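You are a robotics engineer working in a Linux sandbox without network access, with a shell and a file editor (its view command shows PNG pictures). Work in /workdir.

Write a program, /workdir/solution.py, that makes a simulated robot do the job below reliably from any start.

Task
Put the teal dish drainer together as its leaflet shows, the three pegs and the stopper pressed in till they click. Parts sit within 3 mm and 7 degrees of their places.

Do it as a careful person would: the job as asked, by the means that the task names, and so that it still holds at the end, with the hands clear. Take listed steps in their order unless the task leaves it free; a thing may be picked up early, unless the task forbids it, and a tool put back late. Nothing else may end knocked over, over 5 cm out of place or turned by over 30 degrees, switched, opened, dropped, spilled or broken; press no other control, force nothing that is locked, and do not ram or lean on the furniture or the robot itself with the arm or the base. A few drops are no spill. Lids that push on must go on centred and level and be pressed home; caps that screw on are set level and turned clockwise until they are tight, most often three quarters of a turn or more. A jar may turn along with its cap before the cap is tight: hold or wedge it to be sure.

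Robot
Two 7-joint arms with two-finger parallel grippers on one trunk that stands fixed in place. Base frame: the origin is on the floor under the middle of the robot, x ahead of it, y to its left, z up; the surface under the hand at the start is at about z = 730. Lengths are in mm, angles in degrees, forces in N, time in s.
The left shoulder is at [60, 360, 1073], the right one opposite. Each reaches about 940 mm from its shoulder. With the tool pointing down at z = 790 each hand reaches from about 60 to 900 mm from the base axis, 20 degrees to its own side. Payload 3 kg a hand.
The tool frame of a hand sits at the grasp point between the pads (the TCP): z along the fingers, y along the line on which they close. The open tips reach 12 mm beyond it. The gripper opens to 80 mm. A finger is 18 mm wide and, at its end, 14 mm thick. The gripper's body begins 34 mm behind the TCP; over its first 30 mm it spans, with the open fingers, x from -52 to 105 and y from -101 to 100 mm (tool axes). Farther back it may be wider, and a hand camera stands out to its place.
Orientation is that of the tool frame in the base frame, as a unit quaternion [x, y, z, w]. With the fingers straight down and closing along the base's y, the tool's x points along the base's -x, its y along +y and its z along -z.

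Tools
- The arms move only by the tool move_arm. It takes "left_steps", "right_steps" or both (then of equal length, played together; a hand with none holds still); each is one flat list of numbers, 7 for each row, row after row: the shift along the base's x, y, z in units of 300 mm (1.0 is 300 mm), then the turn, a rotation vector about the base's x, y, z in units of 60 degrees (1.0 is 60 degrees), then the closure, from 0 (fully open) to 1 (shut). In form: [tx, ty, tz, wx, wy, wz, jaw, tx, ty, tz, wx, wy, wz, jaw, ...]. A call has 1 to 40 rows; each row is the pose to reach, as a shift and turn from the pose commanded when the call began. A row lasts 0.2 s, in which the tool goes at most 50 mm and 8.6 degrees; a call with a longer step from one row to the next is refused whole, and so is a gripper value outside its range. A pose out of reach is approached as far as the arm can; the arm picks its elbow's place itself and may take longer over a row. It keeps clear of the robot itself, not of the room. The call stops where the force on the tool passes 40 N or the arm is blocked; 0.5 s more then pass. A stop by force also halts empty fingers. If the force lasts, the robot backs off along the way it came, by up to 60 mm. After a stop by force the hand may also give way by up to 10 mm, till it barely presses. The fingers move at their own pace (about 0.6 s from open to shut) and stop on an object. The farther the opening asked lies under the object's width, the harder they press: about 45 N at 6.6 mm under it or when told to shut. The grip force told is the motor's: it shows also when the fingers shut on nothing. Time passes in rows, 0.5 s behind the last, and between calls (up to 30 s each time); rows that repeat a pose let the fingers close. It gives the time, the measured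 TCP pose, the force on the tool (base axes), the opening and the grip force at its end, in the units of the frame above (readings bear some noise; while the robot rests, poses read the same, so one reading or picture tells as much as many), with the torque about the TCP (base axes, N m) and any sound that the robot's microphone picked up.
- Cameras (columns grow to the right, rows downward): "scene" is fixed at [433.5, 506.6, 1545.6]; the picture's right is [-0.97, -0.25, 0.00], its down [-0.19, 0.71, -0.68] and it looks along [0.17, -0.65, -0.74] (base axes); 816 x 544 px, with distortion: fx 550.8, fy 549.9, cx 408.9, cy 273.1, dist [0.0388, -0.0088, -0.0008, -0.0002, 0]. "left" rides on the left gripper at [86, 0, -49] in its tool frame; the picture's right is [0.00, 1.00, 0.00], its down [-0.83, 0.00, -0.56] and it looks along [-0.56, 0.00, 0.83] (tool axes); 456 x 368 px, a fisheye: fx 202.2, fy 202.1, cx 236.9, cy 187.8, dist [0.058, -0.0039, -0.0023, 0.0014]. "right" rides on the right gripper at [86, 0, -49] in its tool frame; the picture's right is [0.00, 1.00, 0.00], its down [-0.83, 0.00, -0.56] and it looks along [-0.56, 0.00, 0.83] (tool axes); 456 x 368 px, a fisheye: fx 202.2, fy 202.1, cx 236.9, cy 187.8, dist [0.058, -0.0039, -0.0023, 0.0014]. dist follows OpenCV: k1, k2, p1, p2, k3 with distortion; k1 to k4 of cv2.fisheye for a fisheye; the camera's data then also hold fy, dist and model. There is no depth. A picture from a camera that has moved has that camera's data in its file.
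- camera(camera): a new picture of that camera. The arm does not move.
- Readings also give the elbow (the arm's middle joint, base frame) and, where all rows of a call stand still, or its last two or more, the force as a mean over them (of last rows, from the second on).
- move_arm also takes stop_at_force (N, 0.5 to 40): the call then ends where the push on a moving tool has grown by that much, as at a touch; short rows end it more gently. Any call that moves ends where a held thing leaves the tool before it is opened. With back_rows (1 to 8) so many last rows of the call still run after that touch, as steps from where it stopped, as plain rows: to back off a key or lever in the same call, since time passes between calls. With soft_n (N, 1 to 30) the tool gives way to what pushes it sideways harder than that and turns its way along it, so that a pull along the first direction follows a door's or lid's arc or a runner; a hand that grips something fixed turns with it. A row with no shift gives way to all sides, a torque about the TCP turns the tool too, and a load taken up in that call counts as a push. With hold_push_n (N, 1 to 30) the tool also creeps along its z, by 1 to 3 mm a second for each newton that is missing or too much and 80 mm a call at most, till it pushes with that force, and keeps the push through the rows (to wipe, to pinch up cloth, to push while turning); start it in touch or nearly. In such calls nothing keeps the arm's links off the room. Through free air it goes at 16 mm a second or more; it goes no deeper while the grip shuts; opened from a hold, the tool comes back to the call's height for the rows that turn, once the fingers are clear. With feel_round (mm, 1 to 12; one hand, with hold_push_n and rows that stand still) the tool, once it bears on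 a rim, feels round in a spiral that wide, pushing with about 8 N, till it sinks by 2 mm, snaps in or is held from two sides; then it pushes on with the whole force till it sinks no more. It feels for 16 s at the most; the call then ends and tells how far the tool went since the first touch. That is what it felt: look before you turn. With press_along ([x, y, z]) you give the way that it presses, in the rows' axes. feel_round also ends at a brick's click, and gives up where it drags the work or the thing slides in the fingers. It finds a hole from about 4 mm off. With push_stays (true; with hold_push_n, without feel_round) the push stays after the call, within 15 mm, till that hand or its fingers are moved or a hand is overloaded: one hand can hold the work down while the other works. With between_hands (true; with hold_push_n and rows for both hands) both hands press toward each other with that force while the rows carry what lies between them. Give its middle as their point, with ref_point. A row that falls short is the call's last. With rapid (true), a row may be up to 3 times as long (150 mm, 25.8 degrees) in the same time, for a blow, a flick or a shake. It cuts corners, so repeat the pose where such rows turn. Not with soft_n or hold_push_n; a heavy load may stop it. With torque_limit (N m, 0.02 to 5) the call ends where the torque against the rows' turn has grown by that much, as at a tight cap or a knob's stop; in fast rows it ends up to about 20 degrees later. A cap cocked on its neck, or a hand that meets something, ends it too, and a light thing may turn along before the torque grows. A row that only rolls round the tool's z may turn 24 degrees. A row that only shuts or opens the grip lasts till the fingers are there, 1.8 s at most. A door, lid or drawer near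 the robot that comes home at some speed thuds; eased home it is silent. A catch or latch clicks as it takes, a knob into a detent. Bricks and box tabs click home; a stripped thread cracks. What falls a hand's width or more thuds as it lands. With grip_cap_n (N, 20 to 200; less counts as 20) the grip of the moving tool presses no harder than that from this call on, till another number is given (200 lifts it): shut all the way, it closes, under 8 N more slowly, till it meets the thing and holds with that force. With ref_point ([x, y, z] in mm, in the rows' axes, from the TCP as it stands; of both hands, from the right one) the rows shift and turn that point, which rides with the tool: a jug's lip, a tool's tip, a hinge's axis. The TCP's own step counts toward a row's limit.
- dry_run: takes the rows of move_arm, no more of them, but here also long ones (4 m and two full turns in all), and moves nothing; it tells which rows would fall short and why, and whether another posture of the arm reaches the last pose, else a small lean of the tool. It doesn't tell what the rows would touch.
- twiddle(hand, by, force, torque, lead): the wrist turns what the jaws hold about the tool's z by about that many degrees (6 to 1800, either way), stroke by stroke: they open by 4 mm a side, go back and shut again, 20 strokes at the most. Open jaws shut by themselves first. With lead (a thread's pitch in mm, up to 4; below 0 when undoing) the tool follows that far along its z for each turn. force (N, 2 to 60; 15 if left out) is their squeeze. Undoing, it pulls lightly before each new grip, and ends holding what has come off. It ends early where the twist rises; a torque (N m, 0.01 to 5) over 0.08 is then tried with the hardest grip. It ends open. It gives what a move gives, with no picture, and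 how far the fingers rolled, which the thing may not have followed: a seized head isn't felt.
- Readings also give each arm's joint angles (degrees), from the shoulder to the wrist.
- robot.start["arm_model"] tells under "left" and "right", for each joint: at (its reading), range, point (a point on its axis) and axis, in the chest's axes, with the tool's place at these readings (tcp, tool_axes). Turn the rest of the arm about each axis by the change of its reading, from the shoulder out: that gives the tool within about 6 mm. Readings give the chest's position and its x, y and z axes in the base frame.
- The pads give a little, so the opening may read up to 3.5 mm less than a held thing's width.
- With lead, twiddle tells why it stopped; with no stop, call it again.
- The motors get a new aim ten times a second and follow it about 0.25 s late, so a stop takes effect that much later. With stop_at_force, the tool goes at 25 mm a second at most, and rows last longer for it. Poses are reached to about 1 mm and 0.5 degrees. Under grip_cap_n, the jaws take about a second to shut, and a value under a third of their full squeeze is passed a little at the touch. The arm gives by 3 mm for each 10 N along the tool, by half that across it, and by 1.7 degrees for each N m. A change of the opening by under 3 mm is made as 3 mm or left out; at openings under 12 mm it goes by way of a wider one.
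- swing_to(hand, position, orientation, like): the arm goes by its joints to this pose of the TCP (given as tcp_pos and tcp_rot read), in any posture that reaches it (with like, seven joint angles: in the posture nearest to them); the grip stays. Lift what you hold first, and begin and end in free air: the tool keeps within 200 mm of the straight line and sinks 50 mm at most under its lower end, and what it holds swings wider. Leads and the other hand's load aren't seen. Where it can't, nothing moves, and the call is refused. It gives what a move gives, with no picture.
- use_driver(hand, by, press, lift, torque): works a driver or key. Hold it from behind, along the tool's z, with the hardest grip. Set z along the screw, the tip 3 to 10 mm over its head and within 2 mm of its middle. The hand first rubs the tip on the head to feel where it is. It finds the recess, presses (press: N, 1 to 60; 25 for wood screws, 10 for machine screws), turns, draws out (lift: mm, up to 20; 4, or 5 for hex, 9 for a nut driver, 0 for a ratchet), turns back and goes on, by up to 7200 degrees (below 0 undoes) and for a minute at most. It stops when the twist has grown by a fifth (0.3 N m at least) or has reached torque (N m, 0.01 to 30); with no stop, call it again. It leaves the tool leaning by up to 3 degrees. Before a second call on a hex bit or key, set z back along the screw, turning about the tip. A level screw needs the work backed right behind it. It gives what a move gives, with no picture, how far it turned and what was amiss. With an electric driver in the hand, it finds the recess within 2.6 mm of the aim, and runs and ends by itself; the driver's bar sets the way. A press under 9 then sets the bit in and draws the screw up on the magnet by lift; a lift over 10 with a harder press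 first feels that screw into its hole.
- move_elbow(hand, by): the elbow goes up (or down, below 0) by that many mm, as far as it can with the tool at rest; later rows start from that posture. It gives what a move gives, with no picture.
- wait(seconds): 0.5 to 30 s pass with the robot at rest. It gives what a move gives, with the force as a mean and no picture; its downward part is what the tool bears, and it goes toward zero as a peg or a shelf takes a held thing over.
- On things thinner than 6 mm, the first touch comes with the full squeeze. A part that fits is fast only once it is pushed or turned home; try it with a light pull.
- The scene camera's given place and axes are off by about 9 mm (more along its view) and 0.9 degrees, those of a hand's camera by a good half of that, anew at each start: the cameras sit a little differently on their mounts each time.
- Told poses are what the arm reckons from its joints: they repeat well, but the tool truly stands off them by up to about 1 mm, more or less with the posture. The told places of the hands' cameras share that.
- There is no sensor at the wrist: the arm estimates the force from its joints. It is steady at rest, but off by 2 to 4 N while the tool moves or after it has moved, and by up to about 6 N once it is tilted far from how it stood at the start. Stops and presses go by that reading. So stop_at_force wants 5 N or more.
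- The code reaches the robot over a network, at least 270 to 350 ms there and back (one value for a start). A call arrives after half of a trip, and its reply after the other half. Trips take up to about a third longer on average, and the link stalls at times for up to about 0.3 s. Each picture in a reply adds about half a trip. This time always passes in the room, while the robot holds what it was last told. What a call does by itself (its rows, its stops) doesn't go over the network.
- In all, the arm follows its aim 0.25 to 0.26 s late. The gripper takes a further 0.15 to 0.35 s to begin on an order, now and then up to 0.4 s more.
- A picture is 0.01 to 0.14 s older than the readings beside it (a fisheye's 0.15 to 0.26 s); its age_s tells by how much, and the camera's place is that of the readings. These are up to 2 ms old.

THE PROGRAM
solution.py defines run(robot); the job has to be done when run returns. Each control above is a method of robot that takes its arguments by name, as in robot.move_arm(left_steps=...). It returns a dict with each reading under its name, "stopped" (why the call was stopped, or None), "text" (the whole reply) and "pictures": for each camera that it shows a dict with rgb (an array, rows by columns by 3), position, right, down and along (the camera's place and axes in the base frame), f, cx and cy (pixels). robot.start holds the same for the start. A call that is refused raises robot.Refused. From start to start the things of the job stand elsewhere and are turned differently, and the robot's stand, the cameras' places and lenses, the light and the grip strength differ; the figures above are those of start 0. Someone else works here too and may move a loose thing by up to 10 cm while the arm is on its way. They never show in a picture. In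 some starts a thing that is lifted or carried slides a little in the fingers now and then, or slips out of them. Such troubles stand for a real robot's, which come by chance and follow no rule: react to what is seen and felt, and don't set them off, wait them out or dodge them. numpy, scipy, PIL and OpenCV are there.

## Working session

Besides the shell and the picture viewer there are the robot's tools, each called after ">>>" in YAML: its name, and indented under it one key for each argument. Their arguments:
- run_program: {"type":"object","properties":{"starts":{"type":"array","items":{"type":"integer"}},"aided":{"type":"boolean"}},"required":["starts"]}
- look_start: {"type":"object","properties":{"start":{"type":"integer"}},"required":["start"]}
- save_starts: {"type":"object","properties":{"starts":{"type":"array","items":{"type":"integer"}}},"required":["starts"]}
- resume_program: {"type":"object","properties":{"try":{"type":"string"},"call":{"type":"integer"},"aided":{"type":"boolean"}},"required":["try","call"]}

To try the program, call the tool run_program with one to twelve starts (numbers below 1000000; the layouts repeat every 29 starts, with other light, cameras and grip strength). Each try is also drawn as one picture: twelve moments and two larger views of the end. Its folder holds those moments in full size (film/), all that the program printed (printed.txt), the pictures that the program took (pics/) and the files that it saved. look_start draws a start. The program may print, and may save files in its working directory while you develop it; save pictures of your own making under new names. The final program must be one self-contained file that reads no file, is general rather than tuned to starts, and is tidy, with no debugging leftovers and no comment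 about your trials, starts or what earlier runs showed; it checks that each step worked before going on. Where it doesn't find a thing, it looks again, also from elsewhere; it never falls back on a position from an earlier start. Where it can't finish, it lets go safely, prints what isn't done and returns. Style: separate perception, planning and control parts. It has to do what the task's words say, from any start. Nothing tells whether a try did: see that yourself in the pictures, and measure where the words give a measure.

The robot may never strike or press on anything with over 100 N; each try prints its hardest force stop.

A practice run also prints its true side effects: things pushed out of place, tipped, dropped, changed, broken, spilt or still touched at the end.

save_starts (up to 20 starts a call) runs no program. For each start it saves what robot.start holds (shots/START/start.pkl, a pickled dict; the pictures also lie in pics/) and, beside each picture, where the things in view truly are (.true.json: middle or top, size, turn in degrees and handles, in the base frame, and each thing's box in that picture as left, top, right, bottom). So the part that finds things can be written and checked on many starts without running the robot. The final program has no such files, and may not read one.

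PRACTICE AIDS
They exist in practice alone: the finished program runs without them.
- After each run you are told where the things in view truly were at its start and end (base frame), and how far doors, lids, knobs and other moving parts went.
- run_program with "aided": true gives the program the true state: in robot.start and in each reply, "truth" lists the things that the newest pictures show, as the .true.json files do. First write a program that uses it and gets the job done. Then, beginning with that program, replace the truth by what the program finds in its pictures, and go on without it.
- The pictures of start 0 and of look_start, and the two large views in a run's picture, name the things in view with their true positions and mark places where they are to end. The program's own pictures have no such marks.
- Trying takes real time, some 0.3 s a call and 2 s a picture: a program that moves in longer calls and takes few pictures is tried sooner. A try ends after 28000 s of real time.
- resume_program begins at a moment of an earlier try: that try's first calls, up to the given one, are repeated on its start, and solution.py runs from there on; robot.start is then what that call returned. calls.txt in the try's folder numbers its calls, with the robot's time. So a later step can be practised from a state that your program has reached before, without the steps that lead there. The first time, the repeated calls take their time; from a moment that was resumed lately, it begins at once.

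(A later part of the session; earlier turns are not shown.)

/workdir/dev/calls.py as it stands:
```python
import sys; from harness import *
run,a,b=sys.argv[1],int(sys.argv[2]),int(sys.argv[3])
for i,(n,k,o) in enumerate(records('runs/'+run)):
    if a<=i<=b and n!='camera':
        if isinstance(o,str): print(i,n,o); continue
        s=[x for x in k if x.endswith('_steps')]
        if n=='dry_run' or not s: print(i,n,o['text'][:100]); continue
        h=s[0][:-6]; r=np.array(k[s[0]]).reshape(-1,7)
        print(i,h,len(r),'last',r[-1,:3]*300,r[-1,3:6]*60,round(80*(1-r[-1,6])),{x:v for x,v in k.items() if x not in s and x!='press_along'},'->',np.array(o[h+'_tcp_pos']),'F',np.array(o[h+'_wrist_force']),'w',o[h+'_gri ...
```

>>> run_program:
  starts: [327,329,330,331,332,333,334,335,336]
  aided: true

```text
start 327: the program ran to its end; ended at 1884 s after 703 calls; force stops 0; side effects: none; picture: runs/036_start327/film.png
truly, at the start (base frame, mm): drainer base middle [638.0, -51.0, 740.0], turned -89.0 degrees; bamboo rail middle [785.0, -19.0, 739.0], turned -89.0 degrees; bamboo rail middle [831.0, -4.0, 739.0], turned -84.0 degrees; plate divider middle [502.0, 197.0, 778.0], turned -85.0 degrees; plate divider middle [542.0, 200.0, 778.0], turned -85.0 degrees; plate divider middle [582.0, 203.0, 778.0], turned -85.0 degrees; plate divider middle [622.0, 207.0, 778.0], turned -85.0 degrees; plate divider middle [662.0, 210.0, 778.0], turned -85.0 degrees; cutlery cup middle [421.0, -149.0, 772.0], turned 33.0 degrees; cup partition middle [773.0, -376.0, 786.0], turned -52.0 degrees; brush pot middle [524.0, -298.0, 760.0], turned 172.0 degrees; glass peg middle [814.0, -171.0, 783.0], turned -99.0 degrees; glass peg middle [808.0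, -215.0, 783.0], turned -99.0 degrees; glass peg middle [801.0, -260.0, 783.0], turned -99.0 degrees; drain stopper middle [551.0, -368.0, 739.0], turned 50.0 degrees; divider block middle [582.0, 203.0, 741.0], turned -85.0 degrees
truly, at the end (base frame, mm): drainer base middle [638.0, -51.0, 740.0], turned -89.0 degrees; bamboo rail middle [785.0, -19.0, 739.0], turned -89.0 degrees; bamboo rail middle [831.0, -4.0, 739.0], turned -84.0 degrees; plate divider middle [502.0, 197.0, 778.0], turned -85.0 degrees; plate divider middle [542.0, 200.0, 778.0], turned -85.0 degrees; plate divider middle [582.0, 203.0, 778.0], turned -85.0 degrees; plate divider middle [622.0, 207.0, 778.0], turned -85.0 degrees; plate divider middle [662.0, 210.0, 778.0], turned -85.0 degrees; cutlery cup middle [421.0, -149.0, 772.0], turned 33.0 degrees; cup partition middle [773.0, -376.0, 786.0], turned -52.0 degrees; brush pot middle [524.0, -298.0, 760.0], turned 172.0 degrees; glass peg middle [814.0, -171.0, 783.0], turned -99.0 degrees; glass peg middle [808.0, -215.0, 783.0], turned -99.0 degrees; glass peg middle [801.0, -260.0, 783.0], turned -99.0 degrees; drain stopper middle [549.0, -184.0, 749.0], turned 149.0 degrees; valve cover middle [570.0, -555.0, 749.0], turned -90.0 degrees
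57 145s Looking again, as a part slipped out of the right hand.
148 368s Looking again, as no hand can get at the stopper.
249 632s Looking again, as no hand can get at the stopper.
342 884s Looking again, as no hand can get at the stopper.
416 1104s Looking again, as no hand can get at the stopper.
517 1372s Looking again, as no hand can get at the stopper.
614 1636s Looking again, as no hand can get at the stopper.
703 1884s Looking again, as no hand can get at the stopper.
703 1884s Not built in: stopper, rail, rail, divider, divider, divider, divider, divider, peg, peg, peg, brush pot, cutlery cup, partition

start 329: the program ran to its end; ended at 1331 s after 544 calls; force stops 0; side effects: none; picture: runs/036_start329/film.png
truly, at the start (base frame, mm): drainer base middle [592.0, -16.0, 740.0], turned -162.0 degrees; bamboo rail middle [878.0, 244.0, 739.0], turned 48.0 degrees; bamboo rail middle [825.0, 26.0, 739.0], turned -70.0 degrees; plate divider middle [593.0, 216.0, 778.0], turned -69.0 degrees; plate divider middle [630.0, 230.0, 778.0], turned -69.0 degrees; plate divider middle [668.0, 245.0, 778.0], turned -69.0 degrees; plate divider middle [705.0, 259.0, 778.0], turned -69.0 degrees; plate divider middle [742.0, 273.0, 778.0], turned -69.0 degrees; cutlery cup middle [488.0, -328.0, 772.0], turned 58.0 degrees; cup partition middle [786.0, -327.0, 786.0], turned -95.0 degrees; brush pot middle [679.0, -246.0, 760.0], turned 157.0 degrees; glass peg middle [816.0, -143.0, 783.0], turned -88.0 degrees; glass peg middle [818.0, -188.0, 783.0], turned -88.0 degrees; glass peg middle [819.0, -233.0, 783.0], turned -88.0 degrees; drain stopper middle [688.0, -310.0, 739.0], turned 142.0 degrees; divider block middle [668.0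, 245.0, 741.0], turned -69.0 degrees
truly, at the end (base frame, mm): drainer base middle [592.0, -15.0, 740.0], turned -162.0 degrees; bamboo rail middle [639.0, 9.0, 746.0], turned 18.0 degrees; bamboo rail middle [664.0, -67.0, 746.0], turned 18.0 degrees; plate divider middle [599.0, -46.0, 781.0], turned -71.0 degrees; plate divider middle [626.0, -37.0, 781.0], turned -72.0 degrees; plate divider middle [652.0, -29.0, 781.0], turned -72.0 degrees; plate divider middle [679.0, -20.0, 781.0], turned -72.0 degrees; plate divider middle [705.0, -11.0, 781.0], turned -72.0 degrees; cutlery cup middle [516.0, -102.0, 779.0], turned 18.0 degrees; cup partition middle [517.0, -101.0, 791.0], turned -162.0 degrees; brush pot middle [492.0, -30.0, 767.0], turned 161.0 degrees; glass peg middle [541.0, 37.0, 785.0], turned -87.0 degrees; glass peg middle [609.0, 60.0, 785.0], turned -86.0 degrees; glass peg middle [678.0, 83.0, 785.0], turned -87.0 degrees; drain stopper middle [462.0, 20.0, 746.0], turned 144.0 degrees; valve cover middle [570.0, -505.0, 749.0], turned -90.0 degrees
106 280s Looking again, as a part slipped out of the left hand.
544 1330s The drainer is together.

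start 330: the program ran to its end; ended at 1211 s after 505 calls; force stops 0; side effects: none; picture: runs/036_start330/film.png
truly, at the start (base frame, mm): drainer base middle [640.0, -30.0, 740.0], turned -90.0 degrees; bamboo rail middle [424.0, 51.0, 739.0], turned -105.0 degrees; bamboo rail middle [789.0, -12.0, 739.0], turned 83.0 degrees; plate divider middle [606.0, 216.0, 778.0], turned -93.0 degrees; plate divider middle [646.0, 214.0, 778.0], turned -93.0 degrees; plate divider middle [686.0, 212.0, 778.0], turned -93.0 degrees; plate divider middle [726.0, 210.0, 778.0], turned -93.0 degrees; plate divider middle [766.0, 208.0, 778.0], turned -93.0 degrees; cutlery cup middle [604.0, -264.0, 772.0], turned -74.0 degrees; cup partition middle [760.0, -331.0, 786.0], turned -99.0 degrees; brush pot middle [465.0, -225.0, 760.0], turned -111.0 degrees; glass peg middle [798.0, -145.0, 783.0], turned -89.0 degrees; glass peg middle [799.0, -190.0, 783.0], turned -89.0 degrees; glass peg middle [800.0, -235.0, 783.0], turned -89.0 degrees; drain stopper middle [698.0, -284.0, 739.0], turned 63.0 degrees; slotted block middle [760.0, -331.0, 743.0], turned -99.0 degrees
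truly, at the end (base frame, mm): drainer base middle [641.0, -30.0, 740.0], turned -90.0 degrees; bamboo rail middle [713.0, 22.0, 746.0], turned -90.0 degrees; bamboo rail middle [633.0, 22.0, 746.0], turned 90.0 degrees; plate divider middle [674.0, 78.0, 781.0], turned 180.0 degrees; plate divider middle [674.0, 50.0, 781.0], turned -180.0 degrees; plate divider middle [673.0, 22.0, 781.0], turned -180.0 degrees; plate divider middle [674.0, -6.0, 781.0], turned -180.0 degrees; plate divider middle [673.0, -35.0, 781.0], turned -180.0 degrees; cutlery cup middle [699.0, -129.0, 779.0], turned -90.0 degrees; cup partition middle [699.0, -128.0, 791.0], turned -90.0 degrees; brush pot middle [623.0, -130.0, 767.0], turned -111.0 degrees; glass peg middle [574.0, -62.0, 785.0], turned -90.0 degrees; glass peg middle [575.0, 10.0, 785.0], turned -90.0 degrees; glass peg middle [575.0, 82.0, 785.0], turned -90.0 degrees; drain stopper middle [566.0, -142.0, 746.0], turned 33.0 degrees; valve cover middle [570.0, -505.0, 749.0], turned -90.0 degrees
505 1211s The drainer is together.

start 331: the program ran to its end; ended at 1528 s after 616 calls; force stops 0; side effects: none; picture: runs/036_start331/film.png
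truly, at the start (base frame, mm): drainer base middle [616.0, 29.0, 740.0], turned 175.0 degrees; bamboo rail middle [678.0, -256.0, 739.0], turned 85.0 degrees; bamboo rail middle [826.0, 121.0, 739.0], turned -83.0 degrees; plate divider middle [571.0, 222.0, 778.0], turned -73.0 degrees; plate divider middle [609.0, 234.0, 778.0], turned -73.0 degrees; plate divider middle [647.0, 246.0, 778.0], turned -73.0 degrees; plate divider middle [685.0, 258.0, 778.0], turned -73.0 degrees; plate divider middle [723.0, 269.0, 778.0], turned -73.0 degrees; cutlery cup middle [490.0, -326.0, 772.0], turned -72.0 degrees; cup partition middle [754.0, -309.0, 786.0], turned -73.0 degrees; brush pot middle [401.0, -175.0, 760.0], turned -11.0 degrees; glass peg middle [821.0, -109.0, 783.0], turned -81.0 degrees; glass peg middle [828.0, -154.0, 783.0], turned -81.0 degrees; glass peg middle [835.0, -198.0, 783.0], turned -81.0 degrees; drain stopper middle [866.0, -298.0, 739.0], turned 1.0 degrees; divider block middle [647.0, 246.0, 741.0], turned -73.0 degrees
truly, at the end (base frame, mm): drainer base middle [616.0, 29.0, 740.0], turned 175.0 degrees; bamboo rail middle [662.0, -47.0, 746.0], turned -5.0 degrees; bamboo rail middle [669.0, 33.0, 746.0], turned -5.0 degrees; plate divider middle [721.0, -12.0, 781.0], turned -95.0 degrees; plate divider middle [693.0, -9.0, 781.0], turned -95.0 degrees; plate divider middle [665.0, -7.0, 781.0], turned -95.0 degrees; plate divider middle [637.0, -5.0, 781.0], turned -95.0 degrees; plate divider middle [609.0, -3.0, 781.0], turned -95.0 degrees; cutlery cup middle [512.0, -20.0, 779.0], turned -5.0 degrees; cup partition middle [511.0, -20.0, 791.0], turned -5.0 degrees; brush pot middle [519.0, 55.0, 767.0], turned -167.0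 degrees; glass peg middle [590.0, 97.0, 785.0], turned -80.0 degrees; glass peg middle [733.0, 86.0, 785.0], turned -50.0 degrees; glass peg middle [662.0, 92.0, 785.0], turned -80.0 degrees; drain stopper middle [511.0, 112.0, 746.0], turned 12.0 degrees; valve cover middle [570.0, -505.0, 749.0], turned -90.0 degrees
358 888s Looking again, as a part slipped out of the right hand.
616 1528s The drainer is together.

start 332: the program ran to its end; ended at 1088 s after 470 calls; force stops 0; side effects: none; picture: runs/036_start332/film.png
truly, at the start (base frame, mm): drainer base middle [651.0, -32.0, 740.0], turned -87.0 degrees; bamboo rail middle [452.0, 55.0, 739.0], turned 92.0 degrees; bamboo rail middle [850.0, 277.0, 739.0], turned -92.0 degrees; plate divider middle [521.0, 263.0, 778.0], turned -86.0 degrees; plate divider middle [561.0, 265.0, 778.0], turned -86.0 degrees; plate divider middle [601.0, 268.0, 778.0], turned -86.0 degrees; plate divider middle [641.0, 271.0, 778.0], turned -86.0 degrees; plate divider middle [681.0, 274.0, 778.0], turned -86.0 degrees; cutlery cup middle [642.0, -294.0, 772.0], turned 129.0 degrees; cup partition middle [771.0, -296.0, 786.0], turned -75.0 degrees; brush pot middle [469.0, -389.0, 760.0], turned 11.0 degrees; glass peg middle [799.0, -122.0, 783.0], turned -87.0 degrees; glass peg middle [802.0, -167.0, 783.0], turned -87.0 degrees; glass peg middle [805.0, -212.0, 783.0], turned -87.0 degrees; drain stopper middle [789.0, -383.0, 739.0], turned -23.0 degrees; divider block middle [601.0, 268.0, 741.0], turned -86.0 degrees
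truly, at the end (base frame, mm): drainer base middle [651.0, -31.0, 740.0], turned -87.0 degrees; bamboo rail middle [720.0, 25.0, 746.0], turned 93.0 degrees; bamboo rail middle [641.0, 20.0, 746.0], turned -87.0 degrees; plate divider middle [677.0, 79.0, 781.0], turned 4.0 degrees; plate divider middle [679.0, 51.0, 781.0], turned 3.0 degrees; plate divider middle [680.0, 23.0, 781.0], turned 3.0 degrees; plate divider middle [682.0, -5.0, 781.0], turned 3.0 degrees; plate divider middle [683.0, -33.0, 781.0], turned -177.0 degrees; cutlery cup middle [716.0, -127.0, 779.0], turned 94.0 degrees; cup partition middle [716.0, -127.0, 791.0], turned -86.0 degrees; brush pot middle [639.0, -132.0, 767.0], turned 14.0 degrees; glass peg middle [587.0, -67.0, 785.0], turned -87.0 degrees; glass peg middle [583.0, 5.0, 785.0], turned -86.0 degrees; glass peg middle [579.0, 77.0, 785.0], turned -87.0 degrees; drain stopper middle [584.0, -147.0, 746.0], turned -17.0 degrees; valve cover middle [570.0, -505.0, 749.0], turned -90.0 degrees
470 1088s The drainer is together.

start 333: the program ran to its end; ended at 1362 s after 527 calls; force stops 0; side effects: none; picture: runs/036_start333/film.png
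truly, at the start (base frame, mm): drainer base middle [607.0, 25.0, 740.0], turned -178.0 degrees; bamboo rail middle [878.0, 237.0, 739.0], turned -87.0 degrees; bamboo rail middle [884.0, -58.0, 739.0], turned -77.0 degrees; plate divider middle [662.0, 288.0, 778.0], turned -120.0 degrees; plate divider middle [697.0, 268.0, 778.0], turned -120.0 degrees; plate divider middle [731.0, 248.0, 778.0], turned -120.0 degrees; plate divider middle [766.0, 228.0, 778.0], turned -120.0 degrees; plate divider middle [801.0, 208.0, 778.0], turned -120.0 degrees; cutlery cup middle [666.0, -178.0, 772.0], turned 131.0 degrees; cup partition middle [714.0, -361.0, 786.0], turned -99.0 degrees; brush pot middle [788.0, -350.0, 760.0], turned 79.0 degrees; glass peg middle [808.0, -95.0, 783.0], turned -96.0 degrees; glass peg middle [803.0, -140.0, 783.0], turned -96.0 degrees; glass peg middle [799.0, -185.0, 783.0], turned -96.0 degrees; drain stopper middle [452.0, -150.0, 739.0], turned 21.0 degrees; divider block middle [731.0, 248.0, 741.0], turned -120.0 degrees
truly, at the end (base frame, mm): drainer base middle [607.0, 25.0, 740.0], turned -178.0 degrees; bamboo rail middle [662.0, -45.0, 746.0], turned 2.0 degrees; bamboo rail middle [659.0, 35.0, 746.0], turned -178.0 degrees; plate divider middle [716.0, -3.0, 781.0], turned -88.0 degrees; plate divider middle [688.0, -4.0, 781.0], turned -88.0 degrees; plate divider middle [660.0, -5.0, 781.0], turned -88.0 degrees; plate divider middle [632.0, -6.0, 781.0], turned -88.0 degrees; plate divider middle [604.0, -7.0, 781.0], turned -88.0 degrees; cutlery cup middle [510.0, -36.0, 779.0], turned -179.0 degrees; cup partition middle [509.0, -35.0, 791.0], turned -179.0 degrees; brush pot middle [506.0, 40.0, 767.0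], turned 81.0 degrees; glass peg middle [573.0, 90.0, 785.0], turned -88.0 degrees; glass peg middle [717.0, 95.0, 785.0], turned -103.0 degrees; glass peg middle [645.0, 93.0, 785.0], turned -87.0 degrees; drain stopper middle [493.0, 96.0, 746.0], turned 22.0 degrees; valve cover middle [620.0, -505.0, 749.0], turned -90.0 degrees
527 1362s The drainer is together.

start 334: the program ran to its end; ended at 1285 s after 541 calls; force stops 0; side effects: none; picture: runs/036_start334/film.png
truly, at the start (base frame, mm): drainer base middle [475.0, 78.0, 740.0], turned -29.0 degrees; bamboo rail middle [772.0, 148.0, 739.0], turned 103.0 degrees; bamboo rail middle [847.0, 235.0, 739.0], turned -89.0 degrees; plate divider middle [625.0, 336.0, 778.0], turned -89.0 degrees; plate divider middle [665.0, 336.0, 778.0], turned -89.0 degrees; plate divider middle [705.0, 337.0, 778.0], turned -89.0 degrees; plate divider middle [745.0, 338.0, 778.0], turned -89.0 degrees; plate divider middle [785.0, 338.0, 778.0], turned -89.0 degrees; cutlery cup middle [597.0, -257.0, 772.0], turned 110.0 degrees; cup partition middle [691.0, -178.0, 786.0], turned -99.0 degrees; brush pot middle [708.0, -262.0, 760.0], turned -161.0 degrees; glass peg middle [830.0, 22.0, 783.0], turned -92.0 degrees; glass peg middle [828.0, -23.0, 783.0], turned -92.0 degrees; glass peg middle [826.0, -68.0, 783.0], turned -92.0 degrees; drain stopper middle [788.0, -205.0, 739.0], turned 135.0 degrees; slotted block middle [691.0, -178.0, 743.0], turned -99.0 degrees
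truly, at the end (base frame, mm): drainer base middle [475.0, 78.0, 740.0], turned -29.0 degrees; bamboo rail middle [466.0, 166.0, 746.0], turned 151.0 degrees; bamboo rail middle [427.0, 97.0, 746.0], turned -29.0 degrees; plate divider middle [397.0, 159.0, 781.0], turned -119.0 degrees; plate divider middle [447.0, 132.0, 781.0], turned -119.0 degrees; plate divider middle [470.0, 118.0, 781.0], turned -119.0 degrees; plate divider middle [421.0, 146.0, 781.0], turned -119.0 degrees; plate divider middle [494.0, 104.0, 781.0], turned -119.0 degrees; cutlery cup middle [591.0, 80.0, 779.0], turned 151.0 degrees; cup partition middle [592.0, 80.0, 791.0], turned -29.0 degrees; brush pot middle [554.0, 13.0, 767.0], turned -161.0 degrees; glass peg middle [470.0, 5.0, 785.0], turned -75.0 degrees; glass peg middle [408.0, 40.0, 785.0], turned -149.0 degrees; glass peg middle [345.0, 75.0, 785.0], turned -135.0 degrees; drain stopper middle [536.0, -42.0, 746.0], turned 133.0 degrees; valve cover middle [570.0, -405.0, 749.0], turned -90.0 degrees
86 220s Looking again, as a part slipped out of the left hand.
541 1285s The drainer is together.

start 335: the program ran to its end; ended at 1259 s after 523 calls; force stops 0; side effects: none; picture: runs/036_start335/film.png
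truly, at the start (base frame, mm): drainer base middle [529.0, -32.0, 740.0], turned 171.0 degrees; bamboo rail middle [773.0, 61.0, 739.0], turned -85.0 degrees; bamboo rail middle [843.0, 37.0, 739.0], turned -85.0 degrees; plate divider middle [460.0, 226.0, 778.0], turned -75.0 degrees; plate divider middle [499.0, 237.0, 778.0], turned -75.0 degrees; plate divider middle [537.0, 248.0, 778.0], turned -75.0 degrees; plate divider middle [576.0, 258.0, 778.0], turned -75.0 degrees; plate divider middle [615.0, 269.0, 778.0], turned -75.0 degrees; cutlery cup middle [635.0, -296.0, 772.0], turned 16.0 degrees; cup partition middle [809.0, -309.0, 786.0], turned -110.0 degrees; brush pot middle [708.0, -399.0, 760.0], turned 8.0 degrees; glass peg middle [801.0, -125.0, 783.0], turned -107.0 degrees; glass peg middle [788.0, -168.0, 783.0], turned -107.0 degrees; glass peg middle [775.0, -211.0, 783.0], turned -107.0 degrees; drain stopper middle [793.0, -66.0, 739.0], turned 154.0 degrees; divider block middle [537.0, 248.0, 741.0], turned -75.0 degrees
truly, at the end (base frame, mm): drainer base middle [529.0, -32.0, 740.0], turned 171.0 degrees; bamboo rail middle [569.0, -111.0, 746.0], turned -9.0 degrees; bamboo rail middle [582.0, -32.0, 746.0], turned -9.0 degrees; plate divider middle [520.0, -62.0, 781.0], turned -99.0 degrees; plate divider middle [547.0, -67.0, 781.0], turned -99.0 degrees; plate divider middle [575.0, -71.0, 781.0], turned -99.0 degrees; plate divider middle [603.0, -76.0, 782.0], turned -99.0 degrees; plate divider middle [631.0, -80.0, 781.0], turned -99.0 degrees; cutlery cup middle [422.0, -73.0, 779.0], turned -9.0 degrees; cup partition middle [422.0, -73.0, 791.0], turned 171.0 degrees; brush pot middle [433.0, 2.0, 767.0], turned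 14.0 degrees; glass peg middle [508.0, 38.0, 785.0], turned -114.0 degrees; glass peg middle [579.0, 27.0, 785.0], turned -114.0 degrees; glass peg middle [650.0, 15.0, 785.0], turned -114.0 degrees; drain stopper middle [430.0, 59.0, 746.0], turned 160.0 degrees; valve cover middle [570.0, -505.0, 749.0], turned -90.0 degrees
384 937s Looking again, as the cutlery cup is not where it was.
523 1259s The drainer is together.

start 336: the program ran to its end; ended at 1146 s after 476 calls; force stops 0; side effects: none; picture: runs/036_start336/film.png
truly, at the start (base frame, mm): drainer base middle [622.0, -24.0, 740.0], turned -104.0 degrees; bamboo rail middle [804.0, 53.0, 739.0], turned -92.0 degrees; bamboo rail middle [842.0, 30.0, 739.0], turned -90.0 degrees; plate divider middle [600.0, 224.0, 778.0], turned -77.0 degrees; plate divider middle [639.0, 233.0, 778.0], turned -77.0 degrees; plate divider middle [678.0, 242.0, 778.0], turned -77.0 degrees; plate divider middle [717.0, 252.0, 778.0], turned -77.0 degrees; plate divider middle [756.0, 261.0, 778.0], turned -77.0 degrees; cutlery cup middle [619.0, -273.0, 772.0], turned -14.0 degrees; cup partition middle [740.0, -321.0, 786.0], turned -73.0 degrees; brush pot middle [822.0, -316.0, 760.0], turned -11.0 degrees; glass peg middle [801.0, -152.0, 783.0], turned -91.0 degrees; glass peg middle [800.0, -197.0, 783.0], turned -91.0 degrees; glass peg middle [800.0, -242.0, 783.0], turned -91.0 degrees; drain stopper middle [411.0, -236.0, 739.0], turned 130.0 degrees; slotted block middle [740.0, -321.0, 743.0], turned -73.0 degrees
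truly, at the end (base frame, mm): drainer base middle [623.0, -24.0, 740.0], turned -104.0 degrees; bamboo rail middle [705.0, 10.0, 746.0], turned -104.0 degrees; bamboo rail middle [627.0, 29.0, 746.0], turned -104.0 degrees; plate divider middle [652.0, -35.0, 782.0], turned -13.0 degrees; plate divider middle [659.0, -8.0, 781.0], turned -14.0 degrees; plate divider middle [666.0, 19.0, 781.0], turned -14.0 degrees; plate divider middle [673.0, 47.0, 781.0], turned -14.0 degrees; plate divider middle [680.0, 74.0, 781.0], turned -14.0 degrees; cutlery cup middle [656.0, -134.0, 779.0], turned -103.0 degrees; cup partition middle [656.0, -135.0, 791.0], turned -102.0 degrees; brush pot middle [582.0, -117.0, 767.0], turned 5.0 degrees; glass peg middle [551.0, -39.0, 785.0], turned -89.0 degrees; glass peg middle [568.0, 31.0, 785.0], turned -93.0 degrees; glass peg middle [585.0, 101.0, 785.0], turned -89.0 degrees; drain stopper middle [524.0, -115.0, 746.0], turned 130.0 degrees; valve cover middle [570.0, -505.0, 749.0], turned -90.0 degrees
476 1146s The drainer is together.
```

```bash
cd /workdir && export OMP_NUM_THREADS=1; python3 dev/summ.py 036 | cut -c1-900; ./py dev/calls.py 036_start327 50 60 | cut -c1-200; sed -n 1,60p runs/036_start327/dbg.txt | cut -c1-200; cat dev/crop.py
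```

```text
036_start327  |47 sto r3.0 @56 heard thud @56 STOP stopped in row 5 (right hand): the held thing left the tool; the commanded pose is no @57 PRINT Looking again, as a part slipped out of the right hand. @148 NOTE find stopper [0.61] [ 543.4 -191.   749.5] [-88.7  21.3 -28.1] @148 PRINT Looking again, as no hand can get at the stopper. @249 NOTE find stopper [0.58] [ 543.4 -191.1  749.5] [-90.   17.  -32.3] @249 PRINT Looking again, as no hand can get at the stopper. @342 NOTE find stopper [0.58] [ 543.6 -191.1  749.5] [-91.3 -51.9 -91.3] @342 PRINT Looking again, as no hand can get at the stopper. @416 NOTE find stopper [0.64] [ 543.3 -191.1  749.5] [-91.8 -51.4 -91.8] @416 PRINT Looking again, as no hand can get at the stopper. @517 NOTE find stopper [0.59] [ 543.3 -191.   749.5] [-93.1 -45.5 -87.6] @517 PRINT Looking again, as no hand can get at the stopper. @614 NOTE find stopper [0.1

036_start329  |45 sto r3.0 t1.5 p1.3 @80 NOTE thumb 1.8 True  [0. 0. 0.] [0. 0. 0.] |85 DRA l3.2 |97 rai l4.3 @105 STOP stopped in row 4 (left hand): the held thing left the tool; the commanded pose is now @106 PRINT Looking again, as a part slipped out of the left hand. |151 rai l6.6 t0.1 p0.1 |176 DRA l4.0 @188 rail 0.77 [ 1.2 2.2 -0. ] |191 rai l2.7 t-0.2 p-0.2 |217 div l2.8 t-0.4 p-0.4 |242 div l4.1 t-0.6 p-0.6 placed 0.78 div [-0.6 0.3 -2.1] [ 0.3 -0.1 -0.5] |266 div l4.1 t-0.2 p-0.2 |290 div l3.4 t-1.2 p-1.3 |314 div l3.7 t-0.1 p-0.1 |339 peg r3.1 t12.4 p1.8 |363 peg r3.4 t2.0 p1.7 |388 peg r3.8 @390 peg block 0.54 [-1.3 1.1 -0. ] t2.0 p1.8 |413 bru r2.5 t-0.4 p-0.5 |437 cut r2.7 t7.8 t-0.4 p-0.7 |472 par r3.0 t77.1 t0.8 p0.6 @544 PRINT The drainer is together. @544 cpu 119 mem 449 

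036_start330  |47 sto r5.3 t1.5 p1.2 @81 NOTE thumb 1.8 True  [0. 0. 0.] [0. 0. 0.] |85 rai l3.8 t0.0 p0.0 |110 DRA l6.7 @122 rail 0.78 [ 1.7 2.4 -0. ] |125 DRA l3.8 @136 rail 0.86 [ 0.3 2.2 -0. ] |138 rai l2.5 t-0.1 p-0.2 |165 div l3.4 t-0.4 p-0.7 |192 div l4.7 t-0.6 p-0.6 |219 div l4.7 t-0.6 p-0.9 |248 div l4.7 SLID1@261(0.67,0.74 [0.2 0.3 1.8]) t-1.3 p-1.3 |275 div l4.3 t-0.3 p-0.6 |302 peg r2.5 t2.0 p1.9 |329 peg r2.5 t12.6 p2.2 |353 peg r2.9 t1.6 p1.3 placed 0.58 peg [ 1.1 -0.7 -0.4] [-0.5 -0.2 0. ] |379 bru r2.5 @393 base 0.66 [-2.9 0.5 -0. ] t-0.1 p-0.3 |405 cut r2.6 t7.5 t0.1 p-0.1 |434 par r2.7 t76.5 t0.9 p0.5 placed 0.69 par [-1.7 0.3 0.1] [0.2 0.4 0.1] placed 0.80 rai [-0.1 -0.9 -0.6] [-2.6 0. 0. ] @505 PRINT The drainer is together. @505 cpu 82 mem 442 

036_start331  |45 sto r5.2 t3.7 p1.4 @78 NOTE thumb 2.3 True  [0. 0. 0.] [0. 0. 0.] |82 rai r5.1 t-0.7 p-0.7 |108 DRA l3.1 @118 rail 0.72 [ 0.1 2.4 -0. ] |120 rai l2.9 t0.1 p-0.1 |145 div l3.0 t-0.5 p-0.6 |171 div l4.2 t-0.1 p-0.1 |198 div l3.5 t-0.2 p-0.2 |224 div l3.5 t0.8 p0.8 |250 div l3.1 t-0.2 p-0.1 |274 peg r4.4 t1.9 p1.8 |299 peg r4.1 t1.4 p1.4 |324 peg r3.7 t1.6 p1.5 |349 bru r2.5 @357 heard thud @357 STOP stopped in row 13 (right hand): the held thing left the tool; the commanded pose is n @358 PRINT Looking again, as a part slipped out of the right hand. @478 NOTE find brush pot [0.07, 0.07, 0.69] [504.6 -24.8 759.7] [-70.1  54.6 -94.8] |481 RES l3.1 @495 NOTE meet ([0.71, 0.67, 0.68, 0.31, 0.25], 0.49) [ 0.  -0.1  0.8] [-0.4  0.2  0. ] t0.0 p-0.2 |523 cut r2.9 t0.0 p-0.5 placed 0.62 cut [-1.6 0.2 3.3] [-1. 0.6 0. ] |548 par r3.1 t0.8 p0.8 placed 0.55 peg [-0.4 -0.2 1.6] [-0.4

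036_start332  |45 sto r3.0 t1.6 p1.4 @80 NOTE thumb 3.2 True  [0. 0. 0.] [0. 0. 0.] |84 rai l3.7 t0.2 p0.1 |109 DRA l2.6 @120 rail 0.83 [ 0.3 -2.8 0. ] |123 rai l2.7 t-0.0 p-0.1 |150 div l3.4 t-0.3 p-0.4 |176 div l4.7 t-0.2 p-0.2 |202 div l3.9 t-0.2 p-0.2 |227 div l3.9 t-0.2 p-0.2 |253 div l3.6 t-0.3 p-0.3 |280 peg r2.5 t13.0 p1.9 |304 peg r2.9 t2.2 p1.8 |329 peg r3.4 t2.1 p1.9 |357 bru r2.5 t-0.2 p-0.3 |382 cut r2.7 t0.7 p0.2 |405 par r2.7 t0.7 p0.7 @470 PRINT The drainer is together. @470 cpu 71 mem 443 

036_start333  |45 sto r3.0 t1.6 p1.6 |73 DRA l6.0 @84 rail 0.88 [-0.1 2.2 0. ] |87 rai l8.3 t0.1 p0.1 |115 DRA l10.1 |129 DRA l6.5 |141 DRA l5.1 @152 rail 0.87 [ -5.8 -11. 0. ] |155 DRA l3.7 |169 DRA l4.5 |181 rai l6.0 t-0.3 p-0.3 |210 div l2.7 t-0.6 p-0.7 |234 div l3.6 t-0.4 p-0.7 |258 div l3.6 t-0.5 p-0.6 |282 div l3.6 t-0.5 p-0.5 |307 div l3.2 t-0.5 p-0.6 |331 peg r3.6 t2.0 p2.1 |356 peg r2.6 t1.7 p1.7 |381 peg r4.2 t2.2 p2.1 |408 bru r2.5 t-0.1 p-0.1 |435 cut r2.8 t0.0 p0.0 |460 par r3.1 t0.5 p0.4 @527 PRINT The drainer is together. @527 cpu 152 mem 462 

036_start334  |41 sto r3.0 t2.5 p2.3 @74 NOTE thumb 2.2 True  [0. 0. 0.] [0. 0. 0.] |78 rai l4.0 @85 STOP stopped in row 5 (left hand): the held thing left the tool; the commanded pose is now @86 PRINT Looking again, as a part slipped out of the left hand. |129 rai l4.1 t-0.0 p-0.0 |154 DRA l2.7 |166 DRA l1.5 |178 rai l2.9 t0.4 p0.4 |203 div l3.0 t-0.5 p-0.6 |229 div l4.3 t0.1 p-0.1 |255 div l3.2 t0.2 p0.2 |283 div l3.9 t-0.1 p-0.1 |309 div l3.2 t-0.2 p-0.4 |335 peg r4.5 t2.7 p1.2 |364 peg r5.4 t2.6 p2.4 |392 peg l5.3 t2.5 p1.3 |418 bru r2.5 t0.0 p-0.3 |446 cut r2.7 t0.1 p-0.1 |469 par r3.1 t75.7 t0.5 p0.3 @541 PRINT The drainer is together. @541 cpu 97 mem 450 

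036_start335  |43 sto r4.7 t1.5 p1.4 @77 NOTE thumb 2.5 True  [0. 0. 0.] [0. 0. 0.] |81 rai l5.2 t-0.1 p-0.2 |106 DRA l3.2 |120 rai l3.2 t-0.2 p-0.2 |146 div l3.0 t0.2 p0.2 |172 div l3.5 t-0.2 p-0.2 |199 div l4.3 t0.4 p0.1 |225 div l4.3 t0.7 p0.6 |251 div l3.9 t0.0 p-0.1 |277 peg r2.5 t2.2 p2.1 |304 peg r2.5 t1.8 p1.7 |329 peg r3.4 t2.2 p2.1 |355 bru r2.5 t0.3 p-0.1 |382 cut r2.6 @384 cutlery cup 0.21 [ 6.4 5.4 -0. ] @384 PRINT Looking again, as the cutlery cup is not where it was. |426 cut r2.6 SLID1@439(0.55,0.7 [ 0.3 0. -1.9]) t0.6 p0.3 |451 par r3.1 SLID1@463(0.57,0.74 [-0.2 -0.1 13.2]) t77.8 SLID1@469(0.57,0.78 [ 0.1 -0.2 13.9]) t1.4 p1.2 @523 PRINT The drainer is together. @523 cpu 87 mem 449 

036_start336  |45 sto r3.1 t1.8 p1.5 @78 NOTE thumb 2.0 True  [0. 0. 0.] [0. 0. 0.] |82 DRA l2.0 |95 rai r3.8 t-0.2 p-0.2 |120 DRA l3.1 |134 rai r4.0 t0.0 p-0.1 |159 div l3.2 t-0.2 p-0.2 |183 div l3.8 t-0.5 p-0.6 |208 div l4.5 t-0.2 p-0.4 |232 div l3.8 t-0.2 p-0.2 |256 div l3.4 t-0.0 p-0.1 |281 peg r2.5 t2.4 p2.0 |306 peg r2.5 SLID1@318(0.45,0.74 [ 0.3 0.4 17.5]) t2.0 p2.1 |331 peg r3.0 t1.9 p1.6 |357 bru r2.9 t-0.2 p-0.3 |381 cut r3.1 t-0.2 p-0.4 |404 par r2.8 t76.7 t0.4 p0.3 @476 PRINT The drainer is together. @476 cpu 80 mem 446 

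51 right 7 last [ -0.5  -0.1 -28.9] [-0.   0.4 -0.2] 44 {'stop_at_force': 7.0} -> [ 549.9 -366.4  770.1] F [ 1.   0.4 -1. ] w 44.0  
52 right 5 last [  0.2  -0.1 -19.1] [ 0.1 -0.1  0.1] 44 {'stop_at_force': 7.0} -> [ 549.6 -366.4  751. ] F [ 1.3  0.7 -0.7] w 44.0  
53 right 5 last [0. 0. 0.] [0. 0. 0.] 0 {} -> [ 549.6 -366.5  751.1] F [ 1.3  0.7 -0.7] w 21.6  
54 right 5 last [ 0.  0. 26.] [0. 0. 0.] 0 {} -> [ 550.4 -366.7  776.4] F [ 2.2  0.5 -0.9] w 21.6  
55 right 13 last [ 14.1 203.7 104.6] [-0.1  0.   0.9] 0 {} -> [ 563.3 -163.   881.3] F [ 0.6 -0.3 -1. ] w 21.6  
56 right 22 last [   1.2   -0.  -105.3] [-0.1  0.2 -0.5] 0 {'stop_at_force': 7.0} -> [ 564.6 -163.1  859.5] F [ 0.6  0.3 -1. ] w 0.0 thud stopped in row 5 (right hand): the held thing left the tool;
57 wait time_s: 144.9
left_tcp_pos: [449.9, 429.8, 1050.1]
left_tcp_rot: [-0.001, 1.0, 0.001, 0.001]
left_wr
58 right 12 last [-114.8 -267.1  190.5] [ 0.5 -0.1 29.4] 0 {} -> [ 449.6 -430.3 1050.2] F [ 1.1  0.6 -1.4] w 0.0  
59 left 8 last [  40.1 -249.8  -80. ] [ -0.1   0.1 -25.1] 80 {} -> [489.9 179.7 970.2] F [-0.6  0.1 -0.6] w 80.1  
  46    95s calibrate [0.9 0.9 0.9 0.9 0.8 0.9 0.9 0.9 0.9 0.9 0.9 0.9 0.9 0.8 0.9] [637.4 -50.3 730. ] [  0.    0.  -89.2]
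  46    95s base [0.41, 0.23, 0.92] [637.4 -50.3 730. ] [  0.    0.  -89.2]
  46    95s cutlery cup [0.67, 0.16, 0.15, 0.24, 0.15] [ 420.1 -148.1  730. ] [-0.   0.  33.5]
  46    95s brush pot [0.72, 0.37, 0.25, 0.3, 0.38] [ 523.3 -297.   730. ] [0. 0. 0.]
  46    95s divider block [0.84, 0.68, 0.64, 0.19, 0.16] [581.7 204.1 730. ] [ 0.   0.  94.5]
  46    95s slotted block [0.62, 0.38, 0.38, 0.26, 0.38] [ 772.6 -375.6  730. ] [ -0.    0.  128.1]
  46    95s rail [0.83, 0.85, 0.67, 0.64, 0.65] [784.1 -18.9 730. ] [ 0.  -0.  91.4]
  46    95s rail [0.84, 0.83, 0.37, 0.64, 0.65] [830.5  -3.1 730. ] [ 0.  -0.  95.7]
  46    95s peg block [0.83, 0.55, 0.55, 0.25, 0.23] [ 806.9 -214.7  730. ] [ -0.   -0.  -98.6]
  46    95s stopper [0.69, 0.41, 0.32, 0.28, 0.4] [ 550.2 -366.9  730. ] [0. 0. 0.]
  46    95s leaflet [0.76, 0.21, 0.24] [870.3 -94.6 730. ] [  0.    0.  -89.6]
  46    95s placed 0.83 div [-0.1 -0.2 -0.2] [-0.1 -0.2  0.2]
  46    95s placed 0.83 div [-0.1  0.3 -0.1] [0.3 0.3 0.1]
  46    95s placed 0.87 div [0.1 0.5 0.1] [ 0.4 -0.4 -0.1]
  46    95s placed 0.88 div [0.4 0.2 0.4] [ 0.  -1.1 -0. ]
  46    95s placed 0.83 div [-0.4  0.2  0.3] [ 0.2  0.2 -0. ]
  46    95s placed 0.68 par [ 0.6  0.2 -0.9] [ 0.2 -0.8  0. ]
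  46    95s placed 0.81 peg [0.2 0.2 0.1] [ 0.  -0.2  0. ]
  46    95s placed 0.84 peg [-0.2 -0.   0.6] [-0.1 -0.1  0. ]
  46    95s placed 0.86 peg [ 0.2  0.2 -0.3] [ 0.  -0.1  0. ]
  47    95s plan ('stopper', 'right', (3.0)) [ 0.  0. 21.] [ -0.  -0. -30.]
  50   130s track stopper 0.8 [-0.1  0.4  0. ] [0. 0. 0.]
  56   143s heard thud
  56   143s STOP stopped in row 5 (right hand): the held thing left the tool; the commanded pose is now the measured one
  57   145s PRINT Looking again, as a part slipped out of the right hand.
 100   236s base [0.31, 0.86, 0.89] [637.4 -50.  730. ] [  0.    0.  -89.2]
 100   236s cutlery cup [0.65, 0.25, 0.27, 0.17, 0.14, 0.68] [ 419.9 -148.   730. ] [-0.   0.  33.2]
 100   236s brush pot [0.72, 0.3, 0.32, 0.19, 0.21, 0.75] [ 523.2 -296.8  730. ] [0. 0. 0.]
 100   236s divider block [0.8, 0.66, 0.61, 0.17, 0.22, 0.83] [581.6 204.2 730. ] [ 0.   0.  94.5]
 100   236s slotted block [0.64, 0.33, 0.24, 0.24, 0.37, 0.67] [ 772.2 -375.1  730. ] [ -0.    0.  128.1]
 100   236s rail [0.81, 0.61, 0.64, 0.63, 0.33, 0.84] [784.1 -18.7 730. ] [ 0.  -0.  91.5]
 100   236s rail [0.0, 0.82, 0.27, 0.2, 0.63, 0.85] [830.6  -2.8 730. ] [ 0.  -0.  95.6]
 100   236s peg block [0.81, 0.56, 0.59, 0.24, 0.22, 0.84] [ 806.7 -214.6  730. ] [ -0.    0.  -98.7]
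 100   236s stopper [0.43, 0.37, 0.33, 0.27, 0.4] [ 809.4 -630.7  730. ] [0. 0. 0.]
 100   236s placed 0.77 div [ 0.5  0.8 -0.2] [ 0.9 -0.5  0.5]
 100   236s placed 0.86 div [-0.1  0.2 -0.3] [ 0.2 -0.1 -0.2]
 100   236s placed 0.85 div [ 0.1 -0.3 -0.2] [-0.1 -0.6 -0.2]
 100   236s placed 0.84 div [-0.1 -0.1  0.2] [-0.1 -0.5 -0.2]
 100   236s placed 0.71 div [-0.5  0.2  0.2] [ 0.2  0.  -0. ]
 100   236s placed 0.69 par [ 0.3  0.1 -0.5] [ 0.1 -0.3  0.1]
 100   236s placed 0.82 peg [ 0.3 -0.3  0.4] [-0.2 -0.2 -0. ]
 100   236s placed 0.84 peg [ 0.  -0.   0.3] [-0.1 -0.   0. ]
 100   236s placed 0.86 peg [ 0.2 -0.1 -0.7] [-0.3 -0.3  0. ]
 148   368s embed [0.3] [514.2 200.5 760. ] [0. 0. 0.]
 148   368s embed [0.3] [531. 212. 760.] [0. 0. 0.]
 148   368s embed [0.4] [ 548.1 -182.8  750.8] [0. 0. 0.]
 148   368s cands [(array([ 543., -191.,  749.]), 90, (0.61)), (array([ 543., -191.,  750.]), 92, (0.58)), (array([ 542., -182.,  757.]), 144, (0.52)), (array([ 549., -180.,  760.]), 165, (0.52)), (ar
 148   368s NOTE find stopper [0.61] [ 543.4 -191.   749.5] [-88.7  21.3 -28.1]
 148   368s PRINT Looking again, as no hand can get at the stopper.
 189   483s base [0.29, 0.84, 0.87] [637.4 -50.1 730. ] [  0.    0.  -89.2]
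 189   483s cutlery cup [0.66, 0.37, 0.32, 0.21, 0.29, 0.69] [ 419.8 -147.9  730. ] [-0.  -0.  32.3]
 189   483s brush pot [0.7, 0.32, 0.23, 0.19, 0.39, 0.73] [ 523.2 -296.8  730. ] [0. 0. 0.]
 189   483s divider block [0.81, 0.62, 0.7, 0.2, 0.19, 0.84] [581.7 204.2 730. ] [-0.   0.  94.5]
 189   483s slotted block [0.62, 0.31, 0.21, 0.23, 0.31, 0.65] [ 772.5 -375.7  730. ] [ -0.   -0.  128.2]
 189   483s rail [0.82, 0.0, 0.65, 0.63, 0.34, 0.85] [784.3 -18.7 730. ] [ 0.  -0.  91.4]
 189   483s rail [0.0, 0.81, 0.25, 0.45, 0.64, 0.84] [830.8  -2.9 730. ] [ 0.  -0.  95.7]
 189   483s peg block [0.83, 0.56, 0.57, 0.21, 0.25, 0.86] [ 807.2 -214.8  730. ] [ -0.    0.  -98.7]
 189   483s stopper [0.36, 0.43, 0.43, 0.49, 0.39, 0.47] [ 662.5 -545.6  730. ] [0. 0. 0.]
 189   483s placed 0.83 div [-0.3  0.2  0.1] [ 0.2 -0.  -0. ]
 189   483s placed 0.86 div [-0.  -0.2  0.1] [-0.2 -0.4  0. ]
"""crop.py RUN x y z half_mm calls... : raw crops round a point, with the overlay beside"""
from pm import *
P=PM(sys.argv[1]); c=np.array(list(map(float,sys.argv[2:5]))); half=float(sys.argv[5]); ns=[]; T=int(__import__('os').environ.get('T',170))
for a in sys.argv[6:]: ns+=P.looks(*map(int,a.split('-'))) if '-' in a else [int(a)]
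out=[]
for n in ns:
    v=P.view(n); q=v.project(c[None])[0]; r=max(6,half*202/np.linalg.norm(v.eye-c))
    if not v.sees(c[None])[0] or r<float(__import__('os').environ.get('MINR',0)): continue
    M=np.array([[T/2/r,0,T/2-q[0]*T/2/r],[0,T/2/r,T/2-q[1]*T/2/r]]); im=cv2.warpAffine(v.picture['rgb'],M,(T,T),flags=cv2.INTER_CUBIC)[::-1,::-1,::-1]
    im=(255*(im/255.)**float(__import__('os').environ.get('G',.7))).astype(np.uint8).copy(); cv2.putText(im,f'{n}{v.side[0]}',(2,14),0,.5,(0,255,255),1); out.append(im)
cv2.imwrite('/workdir/v/pm.png',tile(out,1200))
```

```bash
cd /workdir && export OMP_NUM_THREADS=1 && T=200 MINR=22 ./py dev/crop.py 036_start327 549 -184 749 35 76-148; grep -n "def pinches" -B45 -A75 src/e_plan.py
```

```text
307-            yield found.pop(0)
308-
309-
310-def pinch_frames(kind, pose, skews):
311-    """The grips that close more or less level across a part that lies at a pose: cost, grip, width and swing."""
312-    up, spins = pose[2, :3], np.arange(0, 360 if kind.period else 180, kind.period or 15)
313-    for x, z, axis, width in kind.pinches:
314-        for spin, way in itertools.product(spins if x or axis != "z" else (0,), (-1, 1)):
315-            turned = turn("z", spin)
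316-            point, closing = carry(turned, (x, 0, z)), way * turned[:3, "xyz".index(axis)]
317-            if abs(up @ closing) > 0.4:
318-                continue
319-            down = unit((up @ closing) * closing - up)
320-            upright = frame(point, np.column_stack([np.cross(closing, down), closing, down]))
321-            for lean, skew in itertools.product((0, -15, 15, -30, 30, -45, 45), skews):
322-                cost = 8 * abs(up @ closing) + abs(lean) / 15 + abs(skew) / 8
323-                yield cost, upright @ turn("y", lean), width, frame(point) @ turn(up, skew) @ frame(-point)
324-
325-
326-def pinchings(judge, cleared, part, pose, skews=(0,)):
327-    """The feasible ways to pinch a part that lies at a pose. `cleared` judges without the part, as the fingers
328-    also need room to close. Fingers that come askew turn the part as they close, which needs room too."""
329-    def free(tool, opening, headroom):
330-        return cleared.relief.room(carry(tool, hand_points(opening)[0]), headroom)
331-
332-    for cost, deepest, width, swing in pinch_frames(part.kind, pose, skews):
333-        askew = not np.allclose(swing, np.eye(4))
334-        if askew and not cleared.relief.room(carry(pose @ swing, part.kind.shape.skin), -3):
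335-            continue
336-        for side, gape in itertools.product(SIDES, (36, 24) if askew else (22, 12, 6)):
337-            opening, best = min(80, width + gape), None
338-            for back in np.arange(11.5 + part.kind.shortfall, -0.1, -1 if width > 10 else -0.5):
339-                grip = deepest @ shift(z=-back)
340-                tool = pose @ swing @ grip
341-                if np.isinf(more := judge.cost(side, tool, opening)):
342-                    break
343-                lands = not free(tool, opening, 3)
344-                if not free(tool, width, 1 if lands else 3):
345-                    break
346-                way = Pinch(cost + more + back / 2 + 10 / gape, side, part, grip, opening, width, swing, lands)
347-                best = way if not best or way.cost < best.cost else best
348-            if best:
349-                yield best
350-
351-
352:def pinches(world, part):
353-    """The ways to pick a free-lying part up, the best first."""
354-    judge, cleared = Judge(Relief(world)), Judge(Relief(world, [part]))
355-    ways = list(pinchings(judge, cleared, part, part.pose)) or list(pinchings(judge, cleared, part, part.pose, SKEWS))
356-    ways += [Pinch(cost, side, part, grip, opening, part.kind.handling.width, np.eye(4))
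357-             for cost, side, grip, opening in judge.takings(part.kind, part.pose, (0, -20, 20))]
358-    return sorted(ways, key=lambda way: way.cost)
359-
360-
361-def hands_clear(pinch, grip, opening):
362-    """Whether a second hand can come to its grip on a pinched part and shut, and the first one can then leave."""
363-    def clear(first, second, margin=3, first_back=0, second_back=0):
364-        relative = shift(z=first_back) @ inverse(pinch.grip) @ grip @ shift(z=-second_back)
365-        return not hand_shape(round(first)).touches(carry(relative, np.vstack(hand_points(round(second)))), margin)
366-
367-    width = pinch.part.kind.handling.width
368-    return clear(pinch.width, width, 1.5) and all(
369-        clear(pinch.width, opening, second_back=back) and clear(pinch.width + 10, width, first_back=back)
370-        for back in (0, 15, 35))
371-
372-
373-def meetings(side, grip, other_grip):
374-    """The part's poses at which one hand can pass it to the other, each from its own side: cost and pose."""
375-    inward = unit(grip[:3, 2] - other_grip[:3, 2])
376-    middle = -grip[:3, 2] - other_grip[:3, 2] + 0.2 * grip[:3, 0]
377-    top = unit(middle - (middle @ inward) * inward)
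378-    across = -SIDES[side] * inward
379-    axes = np.array([np.cross(across, top), across, top])
380-    for yaw, roll in itertools.product((0, -30, 30), (0, -30, 30)):
381-        pose = frame(MEETING) @ turn("z", yaw) @ turn("y", roll) @ frame(axes=axes)
382-        tools = {side: pose @ grip, other(side): pose @ other_grip}
383-        cost = sum(strain(hand, tool) + heading(hand, tool)[1] / 100 for hand, tool in tools.items())
384-        if np.isfinite(cost) and arm_gap(*(forearm_spheres(*pair) for pair in tools.items())) > ARM_GAP:
385-            yield cost + (abs(yaw) + abs(roll)) / 100, pose
386-
387-
388-def rescues(world, ways, host, seat):
389-    """The ways to follow one of the ways to pinch a part with a transfer by the other hand."""
390-    cleared = Judge(Relief(world, [way.part for way in ways[:1]]))
391-    for pinch in ways[:60]:
392-        kind, taker, found = pinch.part.kind, other(pinch.side), []
393-        for cost, grip in grips(kind, (0,)):
394-            more, spin = cleared.setting(taker, kind, grip, host.pose @ seat, 0)
395-            for opening in kind.handling.openings if np.isfinite(more) else ():
396-                if hands_clear(pinch, grip, opening):
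397-                    goal = seat @ turn("z", spin)
398-                    transfer = Transfer(cost + more - opening / 10, taker, pinch.part, grip, opening, goal)
399-                    found += [(transfer.cost + strained, Rescue(pinch, meeting, transfer))
400-                              for strained, meeting in meetings(pinch.side, pinch.grip, grip)]
401-                    break
402-        yield from (rescue for _, rescue in sorted(found, key=lambda pair: pair[0])[:3])
403-
404-
405-def can_be_brought(world, part, host, seat):
406-    """Whether a part, were it in the world too, could be brought into a seat by one hand or by both."""
407-    world = copy.copy(world)
408-    world.things = world.things + [part]
409-    return any(transfers(world, [part], host, seat)) or any(rescues(world, pinches(world, part), host, seat))
410-
411-
412-def thumbs(world, part):
413-    """The ways to set the shut fingertips on top of a part, the best first: side and the tool's pose in its frame."""
414-    judge, ways = Judge(Relief(world, [part])), []
415-    for side, spin in itertools.product(SIDES, range(0, 360, 15)):
416-        touch = tool_pose((0, 0, part.kind.height + FINGERTIP), spin)
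417-        tool = part.pose @ touch
418-        cost = judge.cost(side, tool, 0) + heading(side, tool)[1] / 200 + gap(tool, rest_pose(side)) / 300
419-        ways.append((cost, side, touch))
420-    return [(side, touch) for cost, side, touch in sorted(ways, key=lambda way: way[0]) if np.isfinite(cost)]
421-
422-
423-def free_spots(world, side, part, grip, stance):
424-    """Poses at which a held part can be set down on the table, tilted as in `stance`, the roomiest first."""
425-    judge, kind, tipped = Judge(Relief(world, [part])), part.kind, frame(axes=stance[:3, :3])
426-    points = np.vstack([kind.shape.corners, carry(grip @ shift(z=1.5), hand_points(80)[0])])
427-    tipped[:3, 3] = -np.append((tipped @ kind.middle)[:2, 3], carry(tipped, points)[:, 2].min())
```

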